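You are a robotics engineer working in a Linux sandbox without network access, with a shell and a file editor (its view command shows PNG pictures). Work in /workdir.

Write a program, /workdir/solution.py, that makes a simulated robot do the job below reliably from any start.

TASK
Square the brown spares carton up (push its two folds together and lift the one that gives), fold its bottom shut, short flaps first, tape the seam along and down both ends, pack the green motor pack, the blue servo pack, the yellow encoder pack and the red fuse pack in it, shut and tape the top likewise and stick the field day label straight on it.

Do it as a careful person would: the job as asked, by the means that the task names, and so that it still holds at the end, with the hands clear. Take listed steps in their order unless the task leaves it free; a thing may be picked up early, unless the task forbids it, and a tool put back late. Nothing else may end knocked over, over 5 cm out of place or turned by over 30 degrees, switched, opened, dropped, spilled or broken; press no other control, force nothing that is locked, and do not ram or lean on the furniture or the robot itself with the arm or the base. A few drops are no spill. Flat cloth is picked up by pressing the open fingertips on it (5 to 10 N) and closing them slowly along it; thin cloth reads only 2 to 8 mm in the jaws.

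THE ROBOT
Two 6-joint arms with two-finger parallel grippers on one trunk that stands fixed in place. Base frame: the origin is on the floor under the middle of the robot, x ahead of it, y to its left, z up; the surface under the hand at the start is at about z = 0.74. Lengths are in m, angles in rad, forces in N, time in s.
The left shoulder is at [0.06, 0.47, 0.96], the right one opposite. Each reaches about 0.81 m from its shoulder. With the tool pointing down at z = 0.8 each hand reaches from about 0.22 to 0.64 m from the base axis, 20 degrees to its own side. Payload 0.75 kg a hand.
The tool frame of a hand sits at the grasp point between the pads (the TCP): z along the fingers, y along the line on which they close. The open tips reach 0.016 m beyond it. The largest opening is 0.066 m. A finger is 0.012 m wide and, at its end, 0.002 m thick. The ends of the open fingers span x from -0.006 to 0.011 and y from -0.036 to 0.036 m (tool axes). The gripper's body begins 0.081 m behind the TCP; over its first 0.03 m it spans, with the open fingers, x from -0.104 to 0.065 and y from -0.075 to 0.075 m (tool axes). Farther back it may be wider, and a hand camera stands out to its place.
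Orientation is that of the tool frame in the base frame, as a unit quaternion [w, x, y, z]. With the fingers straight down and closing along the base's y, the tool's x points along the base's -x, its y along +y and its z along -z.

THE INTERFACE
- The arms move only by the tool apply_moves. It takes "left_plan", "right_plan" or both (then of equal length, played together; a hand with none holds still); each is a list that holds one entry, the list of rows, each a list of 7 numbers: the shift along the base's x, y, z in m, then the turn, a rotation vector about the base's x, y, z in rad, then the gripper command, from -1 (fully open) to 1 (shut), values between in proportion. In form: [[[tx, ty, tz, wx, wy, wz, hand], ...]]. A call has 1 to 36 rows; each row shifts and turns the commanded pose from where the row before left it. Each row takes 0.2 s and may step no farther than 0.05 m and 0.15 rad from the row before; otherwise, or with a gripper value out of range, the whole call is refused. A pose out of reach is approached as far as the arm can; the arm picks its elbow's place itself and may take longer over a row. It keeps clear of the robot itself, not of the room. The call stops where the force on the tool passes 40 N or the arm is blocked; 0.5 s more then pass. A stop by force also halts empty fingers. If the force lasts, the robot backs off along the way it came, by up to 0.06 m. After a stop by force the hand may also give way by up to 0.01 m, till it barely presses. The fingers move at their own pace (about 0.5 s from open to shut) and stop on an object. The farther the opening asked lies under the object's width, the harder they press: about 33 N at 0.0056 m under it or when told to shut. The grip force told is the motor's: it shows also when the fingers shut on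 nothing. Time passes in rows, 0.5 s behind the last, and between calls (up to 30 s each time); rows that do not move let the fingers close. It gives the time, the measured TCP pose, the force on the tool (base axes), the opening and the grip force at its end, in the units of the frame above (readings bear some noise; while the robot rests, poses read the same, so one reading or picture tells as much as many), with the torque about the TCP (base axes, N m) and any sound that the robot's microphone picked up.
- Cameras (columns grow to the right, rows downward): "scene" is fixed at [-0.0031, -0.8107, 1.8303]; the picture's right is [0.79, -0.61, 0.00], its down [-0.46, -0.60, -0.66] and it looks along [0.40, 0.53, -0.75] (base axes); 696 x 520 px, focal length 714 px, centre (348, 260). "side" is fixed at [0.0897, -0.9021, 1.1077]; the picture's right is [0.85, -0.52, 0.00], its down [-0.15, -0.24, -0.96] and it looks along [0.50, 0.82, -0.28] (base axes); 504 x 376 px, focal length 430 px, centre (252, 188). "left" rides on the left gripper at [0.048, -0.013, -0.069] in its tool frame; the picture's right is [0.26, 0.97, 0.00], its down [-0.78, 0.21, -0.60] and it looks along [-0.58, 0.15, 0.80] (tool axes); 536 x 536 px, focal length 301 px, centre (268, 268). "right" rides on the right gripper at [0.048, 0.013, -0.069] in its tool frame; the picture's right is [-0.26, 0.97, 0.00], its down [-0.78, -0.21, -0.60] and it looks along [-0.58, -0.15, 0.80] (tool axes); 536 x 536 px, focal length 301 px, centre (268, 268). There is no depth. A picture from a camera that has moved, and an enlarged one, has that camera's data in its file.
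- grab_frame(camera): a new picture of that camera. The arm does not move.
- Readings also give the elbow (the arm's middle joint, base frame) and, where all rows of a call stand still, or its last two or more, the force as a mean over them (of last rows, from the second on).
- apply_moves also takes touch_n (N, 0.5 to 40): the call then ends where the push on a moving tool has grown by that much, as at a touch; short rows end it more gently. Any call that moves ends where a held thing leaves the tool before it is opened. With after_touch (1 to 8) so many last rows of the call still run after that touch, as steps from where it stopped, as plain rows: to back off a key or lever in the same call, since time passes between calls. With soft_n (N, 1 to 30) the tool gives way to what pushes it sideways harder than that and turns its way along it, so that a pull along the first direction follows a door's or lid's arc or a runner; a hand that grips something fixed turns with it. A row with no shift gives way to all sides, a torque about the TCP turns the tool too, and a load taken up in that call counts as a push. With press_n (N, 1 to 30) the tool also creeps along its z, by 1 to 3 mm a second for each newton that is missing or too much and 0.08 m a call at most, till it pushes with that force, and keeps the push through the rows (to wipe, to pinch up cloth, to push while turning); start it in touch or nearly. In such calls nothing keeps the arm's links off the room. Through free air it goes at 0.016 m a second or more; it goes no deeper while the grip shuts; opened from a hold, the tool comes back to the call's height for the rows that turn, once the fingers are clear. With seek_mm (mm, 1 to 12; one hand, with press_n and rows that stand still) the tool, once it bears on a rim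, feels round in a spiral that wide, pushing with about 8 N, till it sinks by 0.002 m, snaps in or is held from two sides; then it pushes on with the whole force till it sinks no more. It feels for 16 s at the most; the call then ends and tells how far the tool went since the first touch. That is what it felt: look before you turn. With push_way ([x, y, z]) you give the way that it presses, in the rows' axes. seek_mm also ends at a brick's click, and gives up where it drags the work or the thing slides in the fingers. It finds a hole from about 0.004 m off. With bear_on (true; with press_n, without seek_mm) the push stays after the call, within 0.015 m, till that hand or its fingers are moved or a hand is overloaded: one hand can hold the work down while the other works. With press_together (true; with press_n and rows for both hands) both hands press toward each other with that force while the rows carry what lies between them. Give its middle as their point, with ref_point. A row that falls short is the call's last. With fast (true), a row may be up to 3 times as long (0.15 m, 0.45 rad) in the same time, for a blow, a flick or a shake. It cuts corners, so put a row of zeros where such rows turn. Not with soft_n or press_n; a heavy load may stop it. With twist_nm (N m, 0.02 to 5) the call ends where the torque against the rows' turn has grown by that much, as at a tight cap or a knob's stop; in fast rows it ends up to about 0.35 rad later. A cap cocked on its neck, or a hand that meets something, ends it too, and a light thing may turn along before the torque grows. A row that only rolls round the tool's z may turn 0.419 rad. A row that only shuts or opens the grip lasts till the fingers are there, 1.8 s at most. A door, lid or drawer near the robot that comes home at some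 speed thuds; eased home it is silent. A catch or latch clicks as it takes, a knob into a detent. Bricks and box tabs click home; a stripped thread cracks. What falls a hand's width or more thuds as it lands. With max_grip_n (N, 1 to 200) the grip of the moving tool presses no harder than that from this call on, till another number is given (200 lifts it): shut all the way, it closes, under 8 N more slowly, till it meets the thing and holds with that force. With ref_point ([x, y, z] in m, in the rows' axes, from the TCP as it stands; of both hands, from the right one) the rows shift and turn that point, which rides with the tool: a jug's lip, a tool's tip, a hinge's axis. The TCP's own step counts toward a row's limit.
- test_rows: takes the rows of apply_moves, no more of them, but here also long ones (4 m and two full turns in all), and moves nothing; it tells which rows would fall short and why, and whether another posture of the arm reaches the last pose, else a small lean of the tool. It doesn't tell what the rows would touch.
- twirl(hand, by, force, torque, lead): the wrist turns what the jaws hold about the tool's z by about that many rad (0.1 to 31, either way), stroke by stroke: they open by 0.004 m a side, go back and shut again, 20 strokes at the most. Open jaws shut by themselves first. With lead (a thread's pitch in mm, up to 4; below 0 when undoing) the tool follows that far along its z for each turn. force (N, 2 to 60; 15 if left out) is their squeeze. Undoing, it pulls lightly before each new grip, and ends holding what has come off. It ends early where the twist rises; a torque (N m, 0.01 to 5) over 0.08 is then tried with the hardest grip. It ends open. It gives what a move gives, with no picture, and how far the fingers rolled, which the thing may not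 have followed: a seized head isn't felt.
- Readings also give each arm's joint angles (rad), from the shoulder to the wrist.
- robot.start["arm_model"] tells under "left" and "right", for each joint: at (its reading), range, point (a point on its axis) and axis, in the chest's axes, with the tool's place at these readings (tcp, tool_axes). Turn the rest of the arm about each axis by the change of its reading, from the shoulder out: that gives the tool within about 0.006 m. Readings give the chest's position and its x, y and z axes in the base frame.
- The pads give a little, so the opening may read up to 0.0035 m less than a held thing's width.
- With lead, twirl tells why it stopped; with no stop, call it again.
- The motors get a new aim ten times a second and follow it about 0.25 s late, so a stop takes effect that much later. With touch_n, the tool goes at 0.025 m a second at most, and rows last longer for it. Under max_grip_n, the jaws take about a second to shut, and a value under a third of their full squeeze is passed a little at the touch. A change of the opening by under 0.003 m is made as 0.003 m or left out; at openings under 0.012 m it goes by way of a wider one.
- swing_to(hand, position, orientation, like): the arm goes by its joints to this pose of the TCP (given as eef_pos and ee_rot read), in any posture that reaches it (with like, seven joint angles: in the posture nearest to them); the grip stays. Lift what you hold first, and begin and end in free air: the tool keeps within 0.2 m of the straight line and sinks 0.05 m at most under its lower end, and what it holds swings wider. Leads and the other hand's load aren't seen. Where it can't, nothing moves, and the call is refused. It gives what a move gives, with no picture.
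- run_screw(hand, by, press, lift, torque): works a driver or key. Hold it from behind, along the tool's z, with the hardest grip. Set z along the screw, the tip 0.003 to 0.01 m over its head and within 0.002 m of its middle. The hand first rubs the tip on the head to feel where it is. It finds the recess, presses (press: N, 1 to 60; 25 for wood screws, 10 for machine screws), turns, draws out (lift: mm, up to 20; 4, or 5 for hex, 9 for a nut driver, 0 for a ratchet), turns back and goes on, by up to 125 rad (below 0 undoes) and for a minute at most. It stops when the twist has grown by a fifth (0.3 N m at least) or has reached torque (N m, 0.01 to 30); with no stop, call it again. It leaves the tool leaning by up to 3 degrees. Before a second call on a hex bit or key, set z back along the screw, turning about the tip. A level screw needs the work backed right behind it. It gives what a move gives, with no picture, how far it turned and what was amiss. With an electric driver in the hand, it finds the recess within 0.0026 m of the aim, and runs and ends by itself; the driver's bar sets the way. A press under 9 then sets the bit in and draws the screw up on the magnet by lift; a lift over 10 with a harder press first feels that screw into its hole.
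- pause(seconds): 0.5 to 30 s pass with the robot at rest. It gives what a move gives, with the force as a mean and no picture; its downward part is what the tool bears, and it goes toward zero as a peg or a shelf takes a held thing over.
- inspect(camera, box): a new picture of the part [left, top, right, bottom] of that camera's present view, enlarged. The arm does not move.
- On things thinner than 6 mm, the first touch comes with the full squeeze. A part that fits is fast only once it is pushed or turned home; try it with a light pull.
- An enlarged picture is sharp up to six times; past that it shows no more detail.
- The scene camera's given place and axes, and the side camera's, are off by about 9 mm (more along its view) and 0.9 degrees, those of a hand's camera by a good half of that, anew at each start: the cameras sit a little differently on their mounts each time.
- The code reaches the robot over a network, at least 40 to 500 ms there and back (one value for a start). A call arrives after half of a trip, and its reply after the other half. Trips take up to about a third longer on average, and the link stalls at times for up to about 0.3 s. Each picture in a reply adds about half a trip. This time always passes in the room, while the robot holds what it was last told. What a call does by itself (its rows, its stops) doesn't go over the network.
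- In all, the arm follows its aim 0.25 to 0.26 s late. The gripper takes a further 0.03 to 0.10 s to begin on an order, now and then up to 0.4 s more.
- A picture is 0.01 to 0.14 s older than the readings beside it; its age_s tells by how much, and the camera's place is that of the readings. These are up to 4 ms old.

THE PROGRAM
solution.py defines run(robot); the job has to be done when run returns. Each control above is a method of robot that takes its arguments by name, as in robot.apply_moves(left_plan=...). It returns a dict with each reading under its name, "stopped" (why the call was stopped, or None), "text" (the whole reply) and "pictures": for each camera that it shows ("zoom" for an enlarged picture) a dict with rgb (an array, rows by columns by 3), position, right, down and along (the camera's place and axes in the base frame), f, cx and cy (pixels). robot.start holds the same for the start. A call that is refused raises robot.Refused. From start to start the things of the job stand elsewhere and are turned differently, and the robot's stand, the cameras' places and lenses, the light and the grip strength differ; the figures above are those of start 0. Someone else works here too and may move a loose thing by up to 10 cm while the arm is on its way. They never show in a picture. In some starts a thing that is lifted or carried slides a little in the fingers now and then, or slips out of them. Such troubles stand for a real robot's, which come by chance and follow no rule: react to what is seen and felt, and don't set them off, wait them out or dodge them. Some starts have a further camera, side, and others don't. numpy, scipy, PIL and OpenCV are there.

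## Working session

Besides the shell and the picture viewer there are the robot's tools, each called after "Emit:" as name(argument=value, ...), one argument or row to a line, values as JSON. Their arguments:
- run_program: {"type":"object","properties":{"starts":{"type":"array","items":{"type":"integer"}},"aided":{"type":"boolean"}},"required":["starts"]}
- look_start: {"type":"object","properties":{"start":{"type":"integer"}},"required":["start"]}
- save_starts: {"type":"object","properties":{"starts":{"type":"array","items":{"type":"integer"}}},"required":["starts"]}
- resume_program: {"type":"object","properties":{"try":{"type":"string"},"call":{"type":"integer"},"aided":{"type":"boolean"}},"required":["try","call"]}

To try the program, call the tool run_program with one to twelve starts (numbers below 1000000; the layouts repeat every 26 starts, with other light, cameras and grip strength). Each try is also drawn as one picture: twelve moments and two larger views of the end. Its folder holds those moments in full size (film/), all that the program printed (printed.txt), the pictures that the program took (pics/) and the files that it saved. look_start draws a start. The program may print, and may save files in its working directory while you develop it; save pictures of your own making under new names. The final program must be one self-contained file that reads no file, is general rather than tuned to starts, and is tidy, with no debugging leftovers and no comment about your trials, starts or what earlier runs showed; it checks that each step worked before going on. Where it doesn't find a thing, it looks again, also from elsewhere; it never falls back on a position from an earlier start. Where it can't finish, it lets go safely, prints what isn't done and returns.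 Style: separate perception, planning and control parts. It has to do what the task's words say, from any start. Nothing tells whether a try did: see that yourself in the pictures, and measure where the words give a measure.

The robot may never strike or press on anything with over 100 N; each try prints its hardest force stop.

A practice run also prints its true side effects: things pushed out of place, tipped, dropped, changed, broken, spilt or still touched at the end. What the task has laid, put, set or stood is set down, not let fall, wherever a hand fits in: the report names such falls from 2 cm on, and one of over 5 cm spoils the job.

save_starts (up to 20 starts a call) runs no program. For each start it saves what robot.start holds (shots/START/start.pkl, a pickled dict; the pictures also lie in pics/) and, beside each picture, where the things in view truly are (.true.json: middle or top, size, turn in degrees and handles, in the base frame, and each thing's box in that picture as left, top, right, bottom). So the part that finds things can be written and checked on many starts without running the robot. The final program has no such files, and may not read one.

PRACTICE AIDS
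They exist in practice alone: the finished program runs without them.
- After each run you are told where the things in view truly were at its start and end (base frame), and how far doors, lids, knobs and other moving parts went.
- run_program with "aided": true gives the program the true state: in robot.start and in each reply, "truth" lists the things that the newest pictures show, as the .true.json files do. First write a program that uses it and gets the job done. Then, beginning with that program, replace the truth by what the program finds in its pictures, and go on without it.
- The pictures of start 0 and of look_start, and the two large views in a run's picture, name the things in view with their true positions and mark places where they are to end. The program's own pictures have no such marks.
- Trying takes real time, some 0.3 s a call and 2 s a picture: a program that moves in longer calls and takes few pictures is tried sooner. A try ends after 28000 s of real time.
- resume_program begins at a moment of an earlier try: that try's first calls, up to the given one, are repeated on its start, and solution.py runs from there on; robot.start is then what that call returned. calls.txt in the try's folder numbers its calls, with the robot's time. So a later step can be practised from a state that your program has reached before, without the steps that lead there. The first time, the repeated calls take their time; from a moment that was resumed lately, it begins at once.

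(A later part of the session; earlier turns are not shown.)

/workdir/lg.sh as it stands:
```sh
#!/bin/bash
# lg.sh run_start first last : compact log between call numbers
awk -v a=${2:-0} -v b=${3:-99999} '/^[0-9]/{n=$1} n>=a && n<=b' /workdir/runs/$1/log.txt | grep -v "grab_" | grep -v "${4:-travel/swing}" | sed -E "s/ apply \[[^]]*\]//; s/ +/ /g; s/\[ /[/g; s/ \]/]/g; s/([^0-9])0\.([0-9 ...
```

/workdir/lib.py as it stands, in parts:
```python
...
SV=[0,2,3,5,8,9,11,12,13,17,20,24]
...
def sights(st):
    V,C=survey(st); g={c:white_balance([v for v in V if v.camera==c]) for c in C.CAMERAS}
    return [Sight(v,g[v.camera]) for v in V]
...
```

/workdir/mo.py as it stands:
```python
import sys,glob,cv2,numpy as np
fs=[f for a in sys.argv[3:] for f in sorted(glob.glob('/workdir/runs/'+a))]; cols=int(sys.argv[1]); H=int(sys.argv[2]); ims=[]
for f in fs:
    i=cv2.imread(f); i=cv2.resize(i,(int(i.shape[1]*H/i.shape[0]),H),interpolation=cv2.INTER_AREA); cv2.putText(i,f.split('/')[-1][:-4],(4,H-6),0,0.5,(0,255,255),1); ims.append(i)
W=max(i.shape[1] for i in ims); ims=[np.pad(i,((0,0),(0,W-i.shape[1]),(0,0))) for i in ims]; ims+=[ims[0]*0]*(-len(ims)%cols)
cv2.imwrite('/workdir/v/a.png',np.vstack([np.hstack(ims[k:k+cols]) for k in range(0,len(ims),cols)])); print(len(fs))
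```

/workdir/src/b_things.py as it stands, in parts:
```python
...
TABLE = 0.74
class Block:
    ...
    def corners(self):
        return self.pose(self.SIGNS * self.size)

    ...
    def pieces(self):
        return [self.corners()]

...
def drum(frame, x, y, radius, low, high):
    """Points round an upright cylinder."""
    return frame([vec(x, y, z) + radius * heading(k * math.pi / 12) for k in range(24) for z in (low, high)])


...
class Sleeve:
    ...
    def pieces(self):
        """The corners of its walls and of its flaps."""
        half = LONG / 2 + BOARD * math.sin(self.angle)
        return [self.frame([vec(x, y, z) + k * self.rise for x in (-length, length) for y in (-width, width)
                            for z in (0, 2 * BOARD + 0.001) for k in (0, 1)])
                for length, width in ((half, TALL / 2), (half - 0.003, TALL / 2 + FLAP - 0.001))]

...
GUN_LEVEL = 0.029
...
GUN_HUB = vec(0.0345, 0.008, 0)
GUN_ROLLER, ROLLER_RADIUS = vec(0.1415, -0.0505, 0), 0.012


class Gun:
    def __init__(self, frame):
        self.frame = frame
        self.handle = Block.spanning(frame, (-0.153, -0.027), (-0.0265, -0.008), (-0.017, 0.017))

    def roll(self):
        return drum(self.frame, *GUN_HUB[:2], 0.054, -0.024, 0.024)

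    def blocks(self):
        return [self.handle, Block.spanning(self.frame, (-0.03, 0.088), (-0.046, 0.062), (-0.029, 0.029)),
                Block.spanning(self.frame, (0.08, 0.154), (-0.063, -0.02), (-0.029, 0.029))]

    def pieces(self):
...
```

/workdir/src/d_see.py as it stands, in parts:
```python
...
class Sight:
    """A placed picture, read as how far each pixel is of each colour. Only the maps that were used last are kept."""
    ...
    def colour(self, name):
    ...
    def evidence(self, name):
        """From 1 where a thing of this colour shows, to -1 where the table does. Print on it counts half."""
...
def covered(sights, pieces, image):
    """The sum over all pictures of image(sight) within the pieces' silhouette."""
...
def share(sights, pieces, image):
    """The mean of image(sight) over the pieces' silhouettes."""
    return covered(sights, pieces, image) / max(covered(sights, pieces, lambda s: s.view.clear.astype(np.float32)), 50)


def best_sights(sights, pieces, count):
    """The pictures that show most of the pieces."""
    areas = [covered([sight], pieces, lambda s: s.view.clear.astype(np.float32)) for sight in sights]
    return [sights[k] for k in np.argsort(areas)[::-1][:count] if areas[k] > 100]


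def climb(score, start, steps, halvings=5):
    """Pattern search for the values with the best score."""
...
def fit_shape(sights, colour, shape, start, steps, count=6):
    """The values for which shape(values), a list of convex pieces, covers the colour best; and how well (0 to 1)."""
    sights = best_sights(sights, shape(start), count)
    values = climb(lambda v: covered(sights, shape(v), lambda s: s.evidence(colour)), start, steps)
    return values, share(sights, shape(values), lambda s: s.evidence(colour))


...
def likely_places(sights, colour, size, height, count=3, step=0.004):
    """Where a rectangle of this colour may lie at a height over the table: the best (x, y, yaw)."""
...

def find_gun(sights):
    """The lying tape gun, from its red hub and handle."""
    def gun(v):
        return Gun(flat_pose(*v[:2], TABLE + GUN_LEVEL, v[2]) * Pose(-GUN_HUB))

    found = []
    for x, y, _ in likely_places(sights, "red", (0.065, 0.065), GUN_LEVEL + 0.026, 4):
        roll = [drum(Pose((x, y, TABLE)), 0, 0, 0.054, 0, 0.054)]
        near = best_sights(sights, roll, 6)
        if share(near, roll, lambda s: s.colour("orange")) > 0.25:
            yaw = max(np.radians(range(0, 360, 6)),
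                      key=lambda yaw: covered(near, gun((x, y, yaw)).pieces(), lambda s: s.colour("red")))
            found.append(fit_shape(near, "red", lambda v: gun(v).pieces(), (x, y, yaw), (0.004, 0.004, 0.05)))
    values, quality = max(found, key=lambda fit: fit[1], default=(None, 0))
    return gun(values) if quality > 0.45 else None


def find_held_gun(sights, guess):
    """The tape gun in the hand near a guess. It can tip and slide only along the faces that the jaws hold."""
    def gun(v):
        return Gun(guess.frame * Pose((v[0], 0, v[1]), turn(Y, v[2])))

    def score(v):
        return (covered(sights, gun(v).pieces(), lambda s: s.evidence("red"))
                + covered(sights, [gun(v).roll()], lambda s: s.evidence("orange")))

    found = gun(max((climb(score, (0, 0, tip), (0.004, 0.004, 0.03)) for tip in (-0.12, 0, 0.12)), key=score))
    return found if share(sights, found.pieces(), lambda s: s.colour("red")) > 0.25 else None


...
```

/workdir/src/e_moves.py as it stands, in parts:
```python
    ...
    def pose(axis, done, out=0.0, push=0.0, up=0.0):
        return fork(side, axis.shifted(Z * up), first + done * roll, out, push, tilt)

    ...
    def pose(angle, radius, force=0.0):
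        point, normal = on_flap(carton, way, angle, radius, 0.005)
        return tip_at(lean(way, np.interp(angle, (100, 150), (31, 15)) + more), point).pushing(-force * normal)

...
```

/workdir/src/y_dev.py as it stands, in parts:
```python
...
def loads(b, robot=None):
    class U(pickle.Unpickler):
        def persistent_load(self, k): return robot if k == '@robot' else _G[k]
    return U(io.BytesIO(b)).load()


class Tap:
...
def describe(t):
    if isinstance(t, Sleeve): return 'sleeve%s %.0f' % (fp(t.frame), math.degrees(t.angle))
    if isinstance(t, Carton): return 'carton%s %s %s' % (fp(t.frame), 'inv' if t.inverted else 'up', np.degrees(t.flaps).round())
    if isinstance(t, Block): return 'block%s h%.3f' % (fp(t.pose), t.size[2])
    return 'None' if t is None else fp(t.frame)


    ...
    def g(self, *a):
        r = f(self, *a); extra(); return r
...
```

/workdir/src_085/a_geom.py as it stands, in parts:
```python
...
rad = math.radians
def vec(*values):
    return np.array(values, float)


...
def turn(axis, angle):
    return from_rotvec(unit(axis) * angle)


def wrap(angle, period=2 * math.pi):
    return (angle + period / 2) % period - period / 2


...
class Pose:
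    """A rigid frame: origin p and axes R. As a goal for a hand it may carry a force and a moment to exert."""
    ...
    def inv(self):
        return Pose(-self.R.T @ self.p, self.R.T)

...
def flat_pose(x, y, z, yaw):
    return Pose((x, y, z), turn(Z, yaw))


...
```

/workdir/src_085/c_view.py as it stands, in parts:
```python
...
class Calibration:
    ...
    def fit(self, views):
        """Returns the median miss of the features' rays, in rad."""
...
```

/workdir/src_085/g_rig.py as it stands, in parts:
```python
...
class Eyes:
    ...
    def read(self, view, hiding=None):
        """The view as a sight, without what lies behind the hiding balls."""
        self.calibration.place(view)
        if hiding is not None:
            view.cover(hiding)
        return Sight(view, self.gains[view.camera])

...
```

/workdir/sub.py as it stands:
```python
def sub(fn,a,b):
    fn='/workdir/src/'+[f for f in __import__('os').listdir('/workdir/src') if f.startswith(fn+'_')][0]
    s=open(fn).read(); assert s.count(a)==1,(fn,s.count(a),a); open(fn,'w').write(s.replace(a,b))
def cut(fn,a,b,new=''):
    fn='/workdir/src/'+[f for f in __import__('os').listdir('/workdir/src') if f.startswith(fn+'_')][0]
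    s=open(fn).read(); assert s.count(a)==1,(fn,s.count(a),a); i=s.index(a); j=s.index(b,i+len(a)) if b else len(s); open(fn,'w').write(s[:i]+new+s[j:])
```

View /workdir/v/a.png

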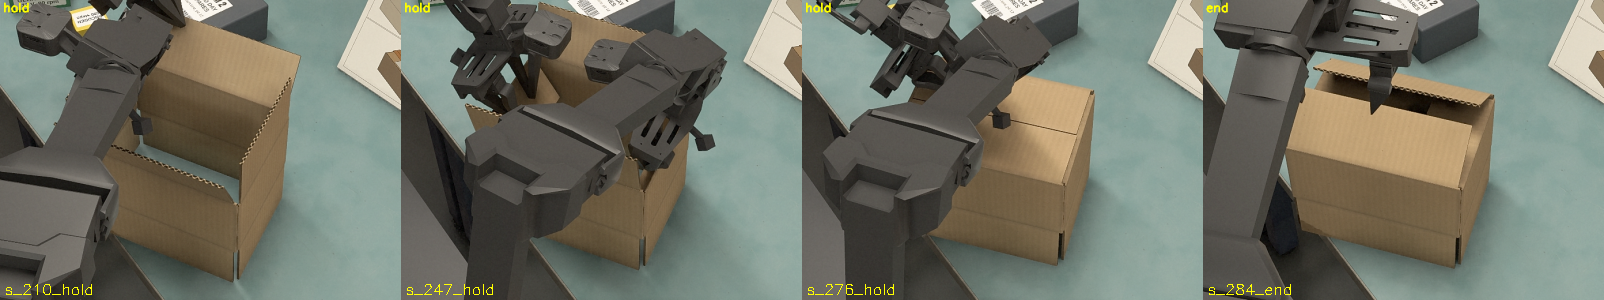

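```bash
cd /workdir && grep -h -o "STOP=[^|]*" runs/085_start*/log.txt | cut -c1-140 | sort | uniq -c; W=220 ./lg.sh 085_start9 722 745 "inspe"; cat exp/q3.py; W=200 ./lg.sh 086_start9 730 760 "inspe" | head -40; ls runs/086_start9
```

```text
      1 STOP=stopped in row 1 (left hand): the held thing left the tool; the commanded pose is now the measured one 
      1 STOP=stopped in row 11 (left hand): the arm was blocked; the commanded pose is now the measured one 
      1 STOP=stopped in row 12 (left hand): the arm was blocked; the commanded pose is now the measured one 
      1 STOP=stopped in row 15 (left hand): the arm was blocked; the commanded pose is now the measured one 
      1 STOP=stopped in row 16 (right hand): the force on the tool passed its limit at 41 N (the readings are from after the stop); the commanded po
      1 STOP=stopped in row 20 (right hand): the held thing left the tool; the commanded pose is now the measured one 
      1 STOP=stopped in row 25 (right hand): the force on the tool passed its limit at 45 N (the readings are from after the stop); the commanded po
      1 STOP=stopped in row 4 (right hand): the held thing left the tool; the commanded pose is now the measured one 
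      2 STOP=stopped in row 5 (left hand): the held thing left the tool; the commanded pose is now the measured one 
      2 STOP=stopped in row 5 (right hand): the held thing left the tool; the commanded pose is now the measured one 
723 1136s begin/travel/swing |r p[.405 -.605 .975] e[-1 1 2] f[-1 -1 2] g66
# find_gun (.506 -.676 2.6) .2s 
725 1139s begin/travel/swing |r p[.469 -.693 .932] e[-1 2 1] f[0 0 2] g66
726 1140s begin/travel/set_jaws |r p[.469 -.694 .931] e[-1 1 0] f[0 0 1] g52
729 1142s tape/take_gun/reach |r p[.47 -.695 .796] e[0 0 0] f[1 0 2] g52
730 1143s attempt/tape/take_gun |r p[.472 -.696 .763] e[1 -1 2] f[-2 2 3] g52
731 1144s tape/take_gun/set_jaws |r p[.473 -.697 .763] e[3 -1 2] f[-4 3 4] g22
732 1148s attempt/tape/take_gun |r p[.472 -.697 .931] e[2 -2 0] f[0 0 -8] g22
733 1150s rest/travel/swing |l p[.332 .36 1.06] e[2 0 0] f[3 0 3] g66
734 1152s begin/travel/swing |r p[.438 -.678 1.064] e[3 -2 4] f[0 0 -6] g22
735 1157s begin/travel/swing STOP=stopped in row 20 (right hand): the held thing left the tool;  |r p[.455 -.548 1.049] e[10 -125 -1] f[0 0 0] g0 || heard: thud; stopped in row 20 (right hand): the held thing left the to
# TROUBLE stopped in row 20 (right hand): the held thing left the tool; 
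def hook(job,tap):
    rig=job.rig
    def show(tag):
        gunstate(job,tap,tag); snap(tap,tag,'right'); snap(tap,tag+'s','scene',rig['right'].pose.p,0.5)
    show('lifted')
    sw=Rig.swing
    def swing(self,goals,*a,**k):
        if 'right' in goals:
            q0=self['right'].aimed
            for t in (0.25,0.5,0.75,1):
                sw(self,{'right':q0+t*(goals['right']-q0)},*a,**k); show('t%d'%(t*100))
        else: sw(self,goals,*a,**k)
    Rig.swing=swing
    try: job.hands.begin(Move({"right": taping(job.carton, job.in_hand[1].grip), "left": holding_flaps(job.carton)}, MAX_GAP))
    except Trouble as e: print(e); snap(tap,'fell','scene')
    return True
def run(robot):
    dev_run(robot, hook=hook, state='085_start9:732')
# lifted gun c [-10. -3. -12.] pitch -4.9 pry -1.1 
736 1151s travel/swing/swing |l p[.331 .36 1.06] e[1 0 0] f[2 -1 2] g66
737 1152s travel/swing/swing |r p[.47 -.693 .967] e[4 -1 2] f[1 -1 -6] g22
# t25 gun c [-10. -2. -12.] pitch -5.3 pry -.1 
741 1153s travel/swing/swing |r p[.461 -.688 1.001] e[2 -1 4] f[1 -1 -7] g22
# t50 gun c [-10. -2. -12.] pitch -5.2 pry -.5 
745 1155s travel/swing/swing |r p[.449 -.683 1.032] e[1 -1 3] f[1 -1 -7] g22
# t75 gun c [-10. -2. -13.] pitch -5.1 pry -.2 
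749 1156s travel/swing/swing |r p[.436 -.679 1.063] e[1 -3 3] f[0 -1 -5] g22
# t100 gun c [-9. -2. -12.] pitch -5.2 pry -.6 
753 1160s travel/swing/swing |r p[.451 -.594 1.044] e[5 1 4] f[5 -2 -3] g22
# t25 gun c [-8. 3. -14.] pitch -5.4 pry -.4 
757 1163s travel/swing/swing STOP=stopped in row 7 (right hand): the held thing left the tool;  |r p[.454 -.553 1.048] e[3 -42 8] f[0 0 0] g0 || heard: thud; stopped in row 7 (right hand): the held th
# TROUBLE stopped in row 7 (right hand): the held thing left the tool; 
calls.txt
film
film.png
log.txt
pics
printed.txt
s_734_lifted.png
s_735_lifteds.png
s_739_t25.png
s_740_t25s.png
s_743_t50.png
s_744_t50s.png
s_747_t75.png
s_748_t75s.png
s_751_t100.png
s_752_t100s.png
s_755_t25.png
s_756_t25s.png
s_758_fell.png
solution.py
```

```bash
cd /workdir && python3 mo.py 3 420 "086_start9/s_75[568]*.png" "085_start9/s_*fail*.png" "085_start9/film/11*"; grep -h "STOP=.*left the tool" runs/085_start*/log.txt | cut -c1-150; python3 - <<'EOF'
import glob,re
for d in sorted(glob.glob('/workdir/runs/085_start*')):
    L=open(d+'/log.txt').read()
    print(d[-7:], 'takes',len(re.findall(r'take/set_jaws',L)),'guns',len(re.findall(r'take_gun/set_jaws',L)),'lost',L.count('STOP=stopped') , [m for m in re.findall(r'\n(\d+) .*left the tool;',L)])
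EOF
```

```text
10
93 apply [('l', 13)] t=159.2 lower/travel/swing STOP=stopped in row 1 (left hand): the held thing left the tool; the commanded pose is now the measure
55 apply [('l', 5)] t=98.9 make_room/park/take STOP=stopped in row 5 (left hand): the held thing left the tool; the commanded pose is now the measured
113 apply [('r', 5)] t=221.4 park/hand_over/take STOP=stopped in row 5 (right hand): the held thing left the tool; the commanded pose is now the measu
507 apply [('r', 5)] t=879.7 lower/travel/swing STOP=stopped in row 4 (right hand): the held thing left the tool; the commanded pose is now the measur
464 apply [('r', 5)] t=755.3 attempt/pack/take STOP=stopped in row 5 (right hand): the held thing left the tool; the commanded pose is now the measure
516 apply [('l', 5)] t=829.4 pack/hand_over/take STOP=stopped in row 5 (left hand): the held thing left the tool; the commanded pose is now the measur
735 apply [('r', 36)] t=1157.2 begin/travel/swing STOP=stopped in row 20 (right hand): the held thing left the tool; the commanded pose is now the mea
_start0 takes 4 guns 0 lost 1 []
_start1 takes 4 guns 0 lost 1 ['93']
_start2 takes 9 guns 1 lost 0 []
_start3 takes 14 guns 2 lost 1 ['55']
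_start4 takes 13 guns 1 lost 4 []
_start5 takes 6 guns 0 lost 1 ['113']
_start6 takes 12 guns 2 lost 0 []
_start7 takes 12 guns 2 lost 1 ['507']
_start9 takes 17 guns 2 lost 3 ['464', '516', '735']
```

View /workdir/v/a.png

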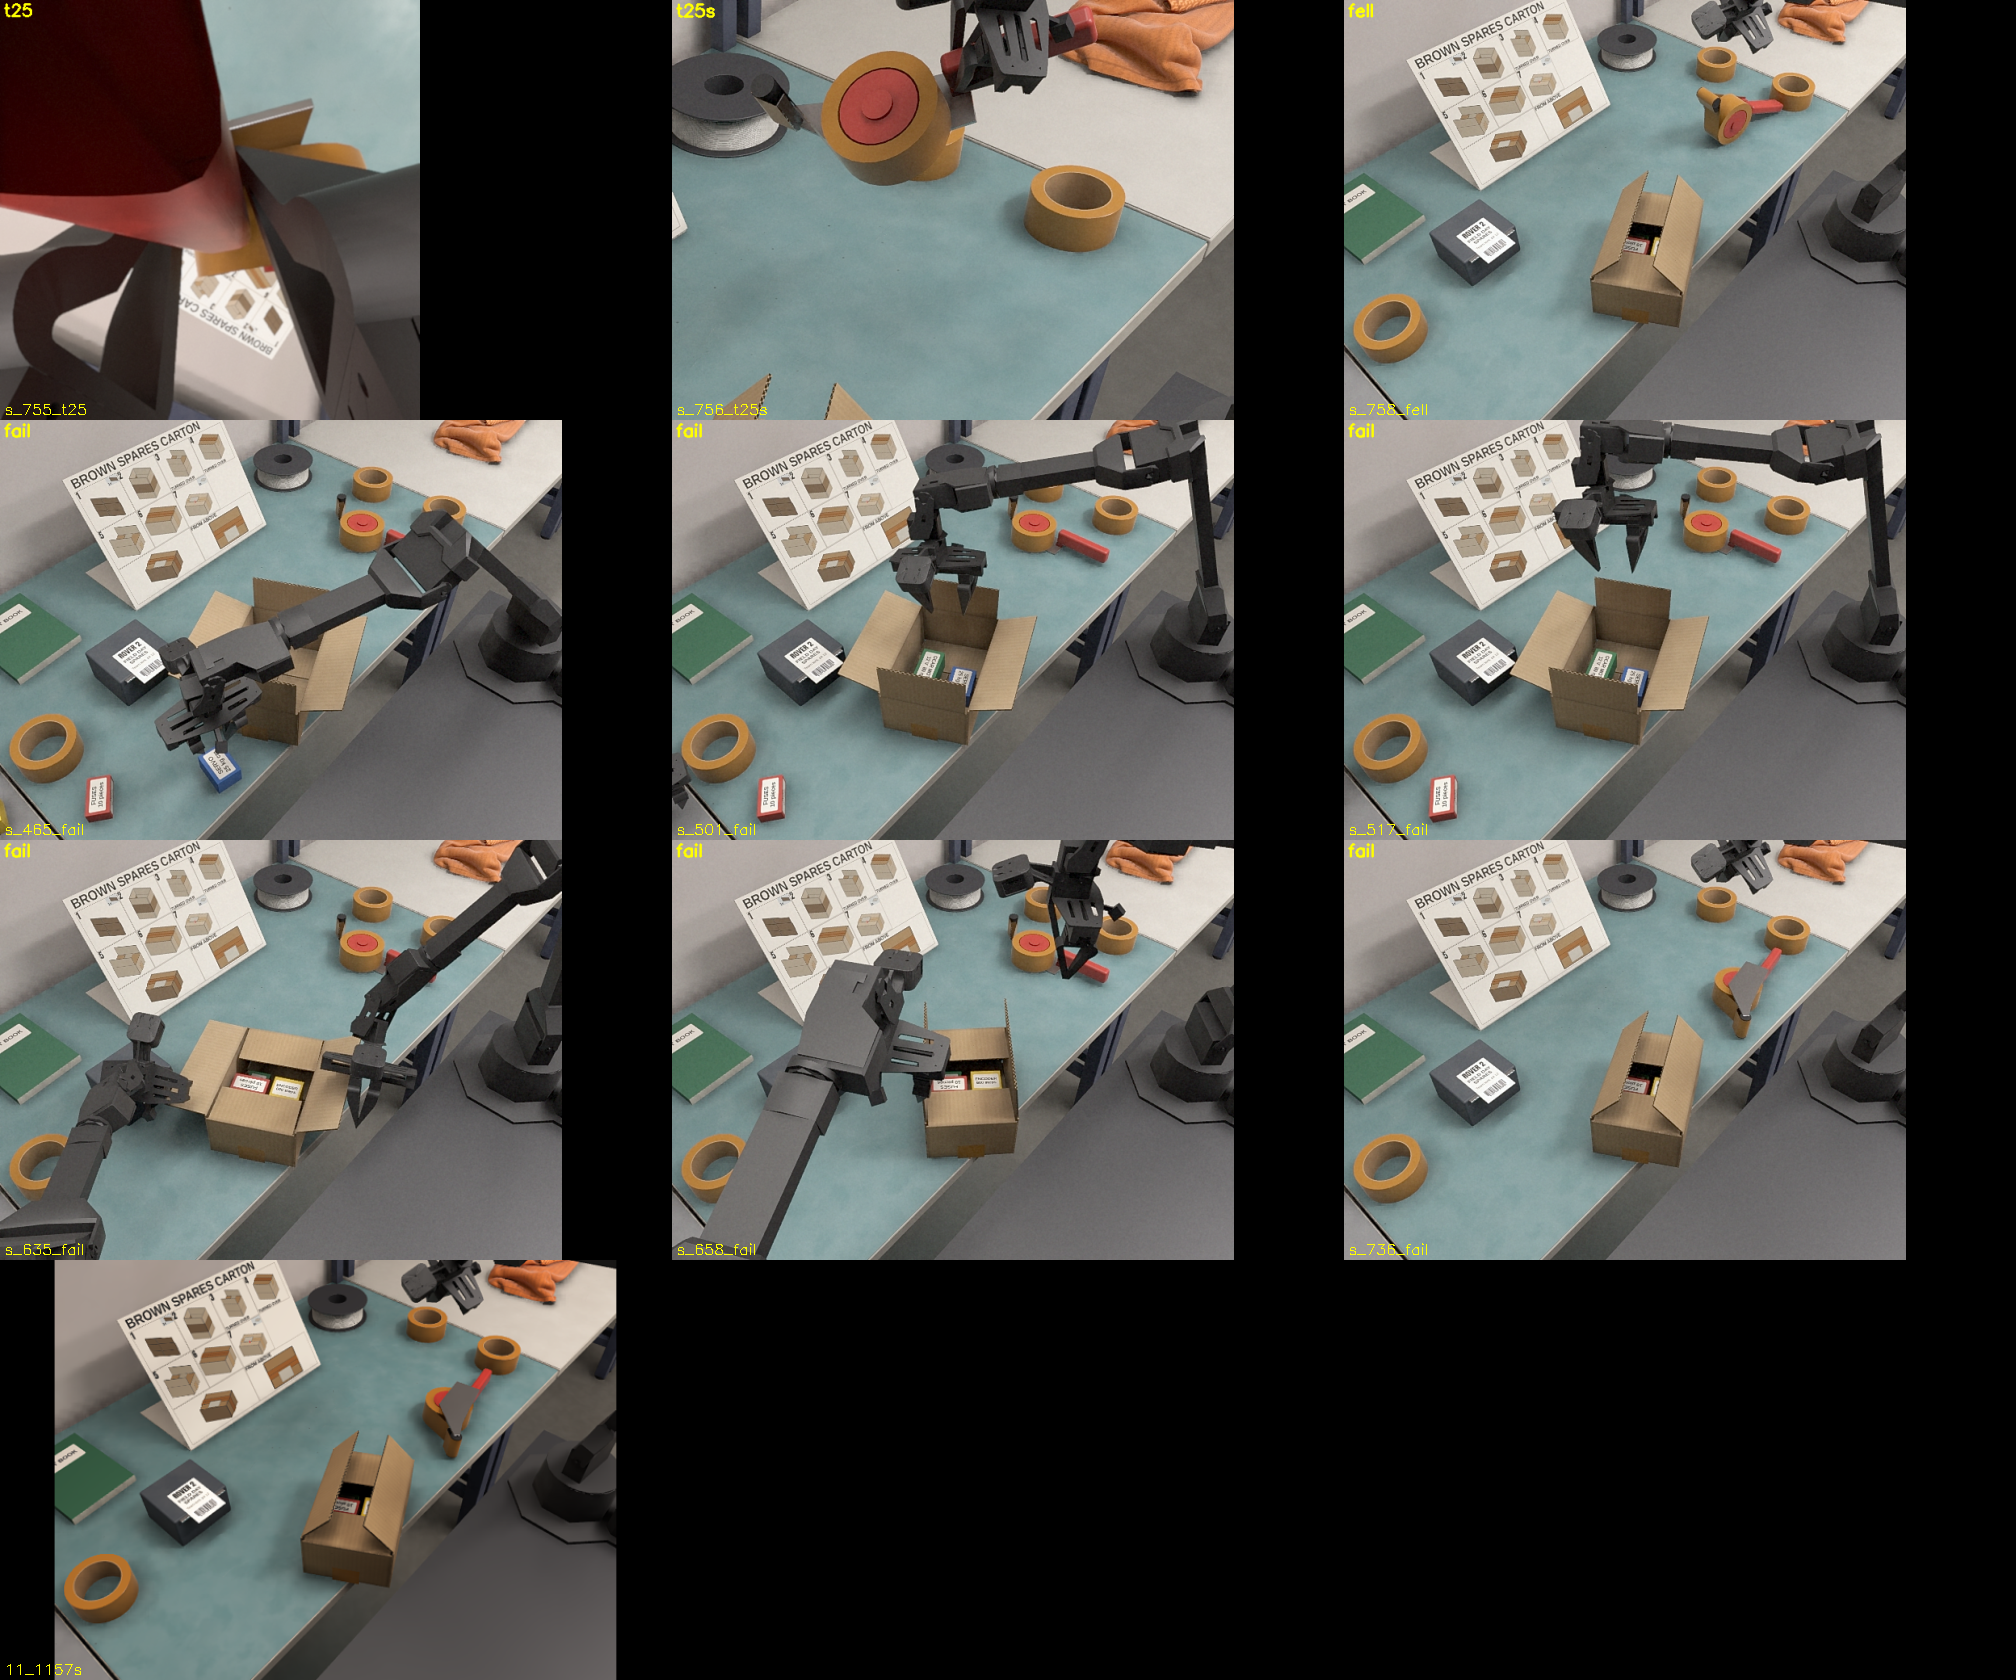

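```bash
cd /workdir; ls; cat lib.py st.py t25.py dry.sh; ls runs/*/f_*find_gun.pkl | wc -l; ls -la runs/*/*.pkl | awk '$5>5000000{print $9, $5}' | head -40; sed -n 1,110p src/a_geom.py
```

```text
__pycache__
ba1.py
ba2.py
ba3.py
ba4.py
cal
dry.py
dry.sh
dry2.py
ed.py
exp
fit2.py
fit3.py
fit4.py
fitk.py
ft.py
ft2.py
ft3.py
ft4.py
k2.py
k3.py
k4.py
k5.py
kin.py
lay.py
lg.sh
lib.py
mk.sh
mo.py
mont.py
pics
runs
shots
sm.sh
solution.py
src
src_085
src_exp
src_old
st.py
start0
sub.py
summ.py
t1.py
t10.py
t11.py
t12.py
t13.py
t14.py
t15.py
t16.py
t17.py
t18.py
t19.py
t2.py
t20.py
t21.py
t22.py
t23.py
t24.py
t25.py
t26.py
t27.py
t28.py
t29.py
t3.py
t30.py
t31.py
t32.py
t33.py
t34.py
t4.py
t40.py
t41.py
t42.py
t5.py
t6.py
t7.py
t8.py
t9.py
t_ik.py
v
import glob,re
for f in sorted(glob.glob('/workdir/src/[a-y]_*.py')): exec(open(f).read())
def gridded(im,hx,hy,step,every=0.01,c=(0,0)):
    im=im.copy()
    for x in np.arange(math.ceil((c[0]-hx)/every)*every,c[0]+hx,every):
        u=int(round((x-c[0]+hx)/step)); cv2.line(im,(u,0),(u,8),(255,255,0),1); cv2.putText(im,'%d'%round(x*1000),(u-10,20),0,0.33,(255,255,0))
        for y in np.arange(math.ceil((c[1]-hy)/every)*every,c[1]+hy,every):
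            v=int(round((hy-y+c[1])/step)); im[max(v-1,0):v+1,max(u-1,0):u+1]=(255,255,0); cv2.putText(im,'%d'%round(y*1000),(0,v+3),0,0.33,(255,255,0))
    return im
def out(ims,fn='/workdir/v/a.png',cols=None):
    H=max(i.shape[0] for i in ims); W=max(i.shape[1] for i in ims); cols=cols or len(ims)
    ims=[np.pad(i if i.ndim==3 else np.dstack([i]*3),((0,H-i.shape[0]),(0,W-i.shape[1]),(0,0))) for i in ims]; ims+=[ims[0]*0]*(-len(ims)%cols)
    cv2.imwrite(fn,np.vstack([np.hstack(ims[k:k+cols]) for k in range(0,len(ims),cols)])[...,::-1])
def truth(st):
    T={}
    for f in glob.glob('/workdir/shots/%d/pics/*.true.json'%st):
        for t in json.load(open(f))['things']: T[t['name'].replace('brown spares ','')]=t
    return T
def start(st): return pickle.load(open('/workdir/shots/%d/start.pkl'%st,'rb'))
SH=vec(0.006,0,0)
SIZE={'green motor pack':PACKS['green'],'blue servo pack':PACKS['blue'],'yellow encoder pack':PACKS['yellow'],'red fuse pack':PACKS['red']}
from types import SimpleNamespace as NS
SV=[0,2,3,5,8,9,11,12,13,17,20,24]
def survey(st,cal=True):
    S=pickle.load(open('/workdir/runs/056_start%d/shots.pkl'%st,'rb')); s=start(st)
    V=[View(x['pic'],x['camera'],NS(read=x['read'],reported=Pose(*x['reported']),gap=0.066) if x['read'] is not None else None) for x in S]
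    C=Calibration({h:Arm(h,s).model for h in SIDES})
    if cal:
        C.errors=pickle.load(open('/workdir/cal/e%d.pkl'%st,'rb'))
        for v in V: C.place(v)
    return V,C
def flat_truth(st):
    T=truth(st)['carton inside']; y=rad(T['yaw']); R=turn(Z,y)
    return Pose(vec(T['top'][0],T['top'][1],0.74)+R@vec(0.075,0.045,0)+SH,R)
def pack_truth(st,n):
    t=truth(st).get(n)
    return None if t is None else flat_pose(*t['centre'],rad(t['yaw'])).shifted(SH)
def vis(v,P):
    u=v.project(P); ok=(u>2).all(-1)&(u<np.array(v.rgb.shape[1::-1])-3).all(-1)&(v.pose.inv()(P)[...,2]>0.02); ui=u[ok].round().astype(int); ok2=v.clear[ui[:,1],ui[:,0]]>0
    return v.rgb[ui[ok2,1],ui[ok2,0]].astype(float)

def sights(st):
    V,C=survey(st); g={c:white_balance([v for v in V if v.camera==c]) for c in C.CAMERAS}
    return [Sight(v,g[v.camera]) for v in V]
def draw(im,v,pieces,col=(255,0,255)):
    for p in pieces:
        if (v.pose.inv()(p)[:,2]>0.01).all(): cv2.polylines(im,[cv2.convexHull((v.project(p)*16).astype(np.int32))],True,col,1,cv2.LINE_AA,4)
    return im
exec(open('lib.py').read())
import sys,time
class Refused(Exception): pass
def state(s):
    fn,=glob.glob('/workdir/runs/%s/state_*_%s.pkl'%tuple(s.split(':')))
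    return loads(open(fn,'rb').read())[1]
exec(open('lib.py').read())
import sys
ims=[]
for fn in sys.argv[1:]:
    f,=glob.glob('runs/%s/f_%03d_*.pkl'%(fn.split(':')[0],int(fn.split(':')[1])))[-1:]
    V,a,r=loads(open(f,'rb').read())
    for v,g in V:
        im=(255*(v.rgb/255.)**0.75).astype(np.uint8)
        if r is not None:
            for p in r.pieces():
                cv2.polylines(im,[cv2.convexHull(v.project(p).round().astype(np.int32))],True,(255,0,255),1)
        cv2.putText(im,fn.split(':')[1]+v.camera,(5,20),0,0.7,(255,255,0),2); ims.append(cv2.resize(im,(int(im.shape[1]*400/im.shape[0]),400),interpolation=cv2.INTER_AREA))
out(ims,cols=min(len(ims),4))
cd /workdir; export OMP_NUM_THREADS=1 OPENBLAS_NUM_THREADS=1; python3 dry2.py ${1:-0 2 3 5 8 9} > /tmp/a.txt 2>&1 & python3 dry2.py ${2:-11 12 13 17 20 24} > /tmp/b.txt 2>&1; wait; cat /tmp/a.txt /tmp/b.txt | cut -c1-260
17
runs/056_start0/shots.pkl 24597478
runs/056_start11/shots.pkl 24597478
runs/056_start12/shots.pkl 24597478
runs/056_start13/shots.pkl 24597478
runs/056_start17/shots.pkl 24597478
runs/056_start2/shots.pkl 24597478
runs/056_start20/shots.pkl 24597478
runs/056_start24/shots.pkl 24597478
runs/056_start3/shots.pkl 24597478
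runs/056_start5/shots.pkl 24597478
runs/056_start8/shots.pkl 24597478
runs/056_start9/shots.pkl 24597478
import collections
import copy
import functools
import heapq
import itertools
import math

import cv2
import numpy as np
from scipy.spatial import cKDTree
from scipy.spatial.transform import Rotation


class Trouble(Exception):
    """A step could not be done or did not pass its check."""


# ======================================================================
# Geometry
# ======================================================================

X, Y, Z = np.eye(3)
SIDES = ("left", "right")
SIGN = {"left": 1, "right": -1}
OTHER = {"left": "right", "right": "left"}
rad = math.radians


def vec(*values):
    return np.array(values, float)


def norm(v):
    return math.hypot(*v)


def unit(v):
    return np.asarray(v, float) / norm(v)


def cross(a, b):
    return vec(a[1] * b[2] - a[2] * b[1], a[2] * b[0] - a[0] * b[2], a[0] * b[1] - a[1] * b[0])


def from_rotvec(w):
    return cv2.Rodrigues(np.array(w, float))[0]


def to_rotvec(R):
    return cv2.Rodrigues(R)[0].ravel()


def turn(axis, angle):
    return from_rotvec(unit(axis) * angle)


def wrap(angle, period=2 * math.pi):
    return (angle + period / 2) % period - period / 2


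def heading(angle):
    return vec(math.cos(angle), math.sin(angle), 0.0)


def bearing(v):
    return math.atan2(v[1], v[0])


def axes_zy(z, y):
    """The rotation with this z axis whose y axis lies nearest to y."""
    z = unit(z)
    y = unit(np.asarray(y, float) - z * np.dot(y, z))
    return np.array([cross(y, z), y, z]).T


def axes_zx(z, x):
    """The rotation with this z axis whose x axis lies nearest to x."""
    return axes_zy(z, cross(z, x))


class Pose:
    """A rigid frame: origin p and axes R. As a goal for a hand it may carry a force and a moment to exert."""

    def __init__(self, p=(0, 0, 0), R=None, load=None):
        self.p = np.array(p, float)
        self.R = np.eye(3) if R is None else np.array(R, float)
        self.load = np.zeros(6) if load is None else load

    def __mul__(self, other):
        return Pose(self.p + self.R @ other.p, self.R @ other.R)

    def __call__(self, points):
        return np.asarray(points, float) @ self.R.T + self.p

    def inv(self):
        return Pose(-self.R.T @ self.p, self.R.T)

    def shifted(self, d):
        return Pose(self.p + d, self.R, self.load)

    def pushing(self, force, point=None):
        arm = np.zeros(3) if point is None else point - self.p
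        return Pose(self.p, self.R, self.load + vec(*force, *cross(arm, force)))

    def slack(self):
        return Pose(self.p, self.R)

    def turned(self, R, about=None):
        about = self.p if about is None else about
        return Pose(about + R @ (self.p - about), R @ self.R)
```

```bash
cd /workdir && cp -r src src_091 && cat > /tmp/ed.py <<'EOF'
from sub import *
sub('b', '''GUN_ROLLER, ROLLER_RADIUS = vec(0.1415, -0.0505, 0), 0.012
''', '''GUN_ROLLER, ROLLER_RADIUS = vec(0.1415, -0.0505, 0), 0.012

# How it can rest on the table: as it should, upside down, on its roll, and on its roller.
GUN_RESTS = [Pose(Z * height, turn(Y, -rad(pitch)) @ turn(X, rad(roll))) * Pose(-GUN_HUB)
             for height, pitch, roll in ((GUN_LEVEL, 0, 0), (GUN_LEVEL, 0, 180), (0.054, 21, -90), (0.057, 7, 90))]
''')
sub('b', '''(-0.0265, -0.008), (-0.017, 0.017))

''', '''(-0.0265, -0.008), (-0.017, 0.017))
        self.up = round(frame.R[2, 2])  # 1 as it should lie, 0 on edge, -1 upside down

    @classmethod
    def resting(cls, rest, x, y, yaw):
        """The gun with the middle of its handle over a point of the table."""
        return cls(flat_pose(x, y, TABLE, yaw) * Pose(cls(rest).handle.pose.p * (-1, -1, 0)) * rest)

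''')
cut('d', "def find_gun(sights):", "def find_held_gun", '''def find_gun(sights):
    """The tape gun on the table, whichever way up, from its red handle and the roll of tape beside it."""
    @functools.cache
    def reel(sight):
        return np.maximum(sight.evidence("orange"), sight.evidence("red"))

    def score(gun):
        return 2 * covered(near, [gun.handle.corners()], lambda s: s.evidence("red")) + covered(near, [gun.roll()], reel)

    def fitted(rest, start):
        return climb(lambda v: score(Gun.resting(rest, *v)), start, (0.008, 0.008, 0.08), 3)

    found = []
    for place in likely_places(sights, "red", (0.12, 0.026), 0.036, 5):
        near = best_sights(sights, [drum(Pose((*place[:2], TABLE)), 0, 0, 0.12, 0.02, 0.04)], 6)
        starts = [(rest, place + Z * k * math.pi) for rest in GUN_RESTS for k in (0, 1)]
        fits = [(rest, fitted(rest, start)) for rest, start in starts
                if share(near, [Gun.resting(rest, *start).roll()], lambda s: s.colour("orange")) > 0.15]
        for rest, values in sorted(fits, key=lambda fit: score(Gun.resting(fit[0], *fit[1])))[-1:]:
            if rest is GUN_RESTS[0]:
                values = fit_shape(near, "red", lambda v: Gun.resting(rest, *v).pieces(), values, (0.004, 0.004, 0.05))[0]
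            gun = Gun.resting(rest, *values)
            found.append((min(share(near, [gun.handle.corners()], lambda s: s.evidence("red")),
                              share(near, [gun.roll()], reel)), gun))
    quality, gun = max(found, key=lambda fit: fit[0], default=(0, None))
    return gun if quality > 0.4 else None


''')
EOF
PYTHONPATH=. python3 /tmp/ed.py; cat > t43.py <<'EOF'
exec(open('lib.py').read())
import sys,time,re
src=open('src_091/d_see.py').read(); exec(src[src.index('def find_gun'):src.index('def find_held_gun')].replace('def find_gun','def old_gun'))
def cmp(S,tag):
    t=time.time(); g=find_gun(S); t=time.time()-t; o=old_gun(S)
    if g is None or o is None: print(tag,describe(g),describe(o),g and g.up); return
    reel=lambda s: np.maximum(s.evidence('orange'),s.evidence('red')); near=best_sights(S,g.pieces(),6)
    print(tag,g.up,(1000*o.frame.inv()(g.frame.p)).round(1),'%.1f deg'%math.degrees(wrap(g.frame.yaw-o.frame.yaw)),'%.1fs'%t,'q %.2f %.2f'%(share(near,[g.handle.corners()],lambda s:s.evidence('red')),share(near,[g.roll()],reel)))
if sys.argv[1]=='a':
    for st in SV: cmp(sights(st),st)
else:
    for f in sorted(glob.glob('runs/*/f_*find_gun.pkl')):
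        try: V,a,r=loads(open(f,'rb').read())
        except Exception as e: print(f,e); continue
        cmp([Sight(v,g) for v,g in V],f[5:22])
EOF
export OMP_NUM_THREADS=1; python3 t43.py a > /tmp/a.txt 2>&1 & python3 t43.py b > /tmp/b.txt 2>&1; wait; cat /tmp/a.txt /tmp/b.txt
```

```text
0 1 [0.2 0.9 0. ] 0.3 deg 1.9s q 0.89 0.79
2 1 [-0.2  0.6  0. ] 0.3 deg 2.2s q 0.84 0.76
3 1 [-0.4 -0.6  0. ] -0.6 deg 1.9s q 0.81 0.71
5 1 [-0.3 -0.5  0. ] -0.4 deg 1.6s q 0.88 0.81
8 1 [-0.  0.  0.] -0.1 deg 2.0s q 0.87 0.81
9 1 [-0.5  0.2  0. ] 0.2 deg 1.7s q 0.86 0.77
11 1 [-0.5  1.1  0. ] 0.6 deg 1.9s q 0.90 0.75
12 1 [ 0.3 -0.6  0. ] -0.2 deg 1.9s q 0.89 0.81
13 1 [ 0.6 -0.7  0. ] -0.2 deg 1.8s q 0.83 0.75
17 1 [0.  0.2 0. ] 0.0 deg 1.7s q 0.89 0.77
20 1 [ 0.6 -1.2  0. ] -1.1 deg 1.9s q 0.86 0.81
24 1 [-0.6 -0.5  0. ] -0.1 deg 2.0s q 0.92 0.79
063_start8/f_296_ 1 [-0.5 -0.8  0. ] -0.3 deg 0.3s q 0.91 0.81
063_start8/f_320_ 1 [0.1 1.3 0. ] 0.7 deg 0.3s q 0.91 0.79
063_start8/f_342_ 1 [-0.   0.8  0. ] 0.4 deg 0.3s q 0.91 0.80
063_start8/f_366_ 1 [0.4 0.6 0. ] 0.4 deg 0.4s q 0.90 0.79
063_start8/f_390_ 1 [0.2 0.6 0. ] 0.2 deg 0.3s q 0.92 0.80
073_start8/f_317_ 1 [-0.7 -0.8  0. ] -0.4 deg 0.3s q 0.91 0.81
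079_start8/f_661_ 1 [ 0.6 -1.8  0. ] -0.9 deg 0.3s q 0.91 0.82
085_start2/f_234_ 1 [ 0.1 -0.3  0. ] -0.2 deg 0.4s q 0.94 0.74
085_start3/f_312_ 1 [ 0.5 -1.   0. ] -0.6 deg 0.3s q 0.90 0.75
085_start3/f_631_ 1 [ 0.1 -1.1  0. ] -0.5 deg 0.4s q 0.90 0.75
085_start4/f_305_ 1 [-0.1 -0.3  0. ] -0.0 deg 0.4s q 0.92 0.78
085_start6/f_278_ 1 [-0.3 -2.9  0. ] -1.6 deg 0.5s q 0.92 0.78
085_start6/f_592_ 1 [1.  0.4 0. ] 0.2 deg 0.3s q 0.92 0.78
085_start7/f_256_ 1 [-0.8  0.8  0. ] 0.4 deg 0.4s q 0.94 0.77
085_start7/f_602_ 1 [-0.5  1.7  0. ] 1.2 deg 0.4s q 0.93 0.77
085_start9/f_290_ 1 [ 0.4 -0.6  0. ] -0.7 deg 0.4s q 0.91 0.79
085_start9/f_724_ 1 [0.4 0.8 0. ] 0.6 deg 0.3s q 0.91 0.78
```

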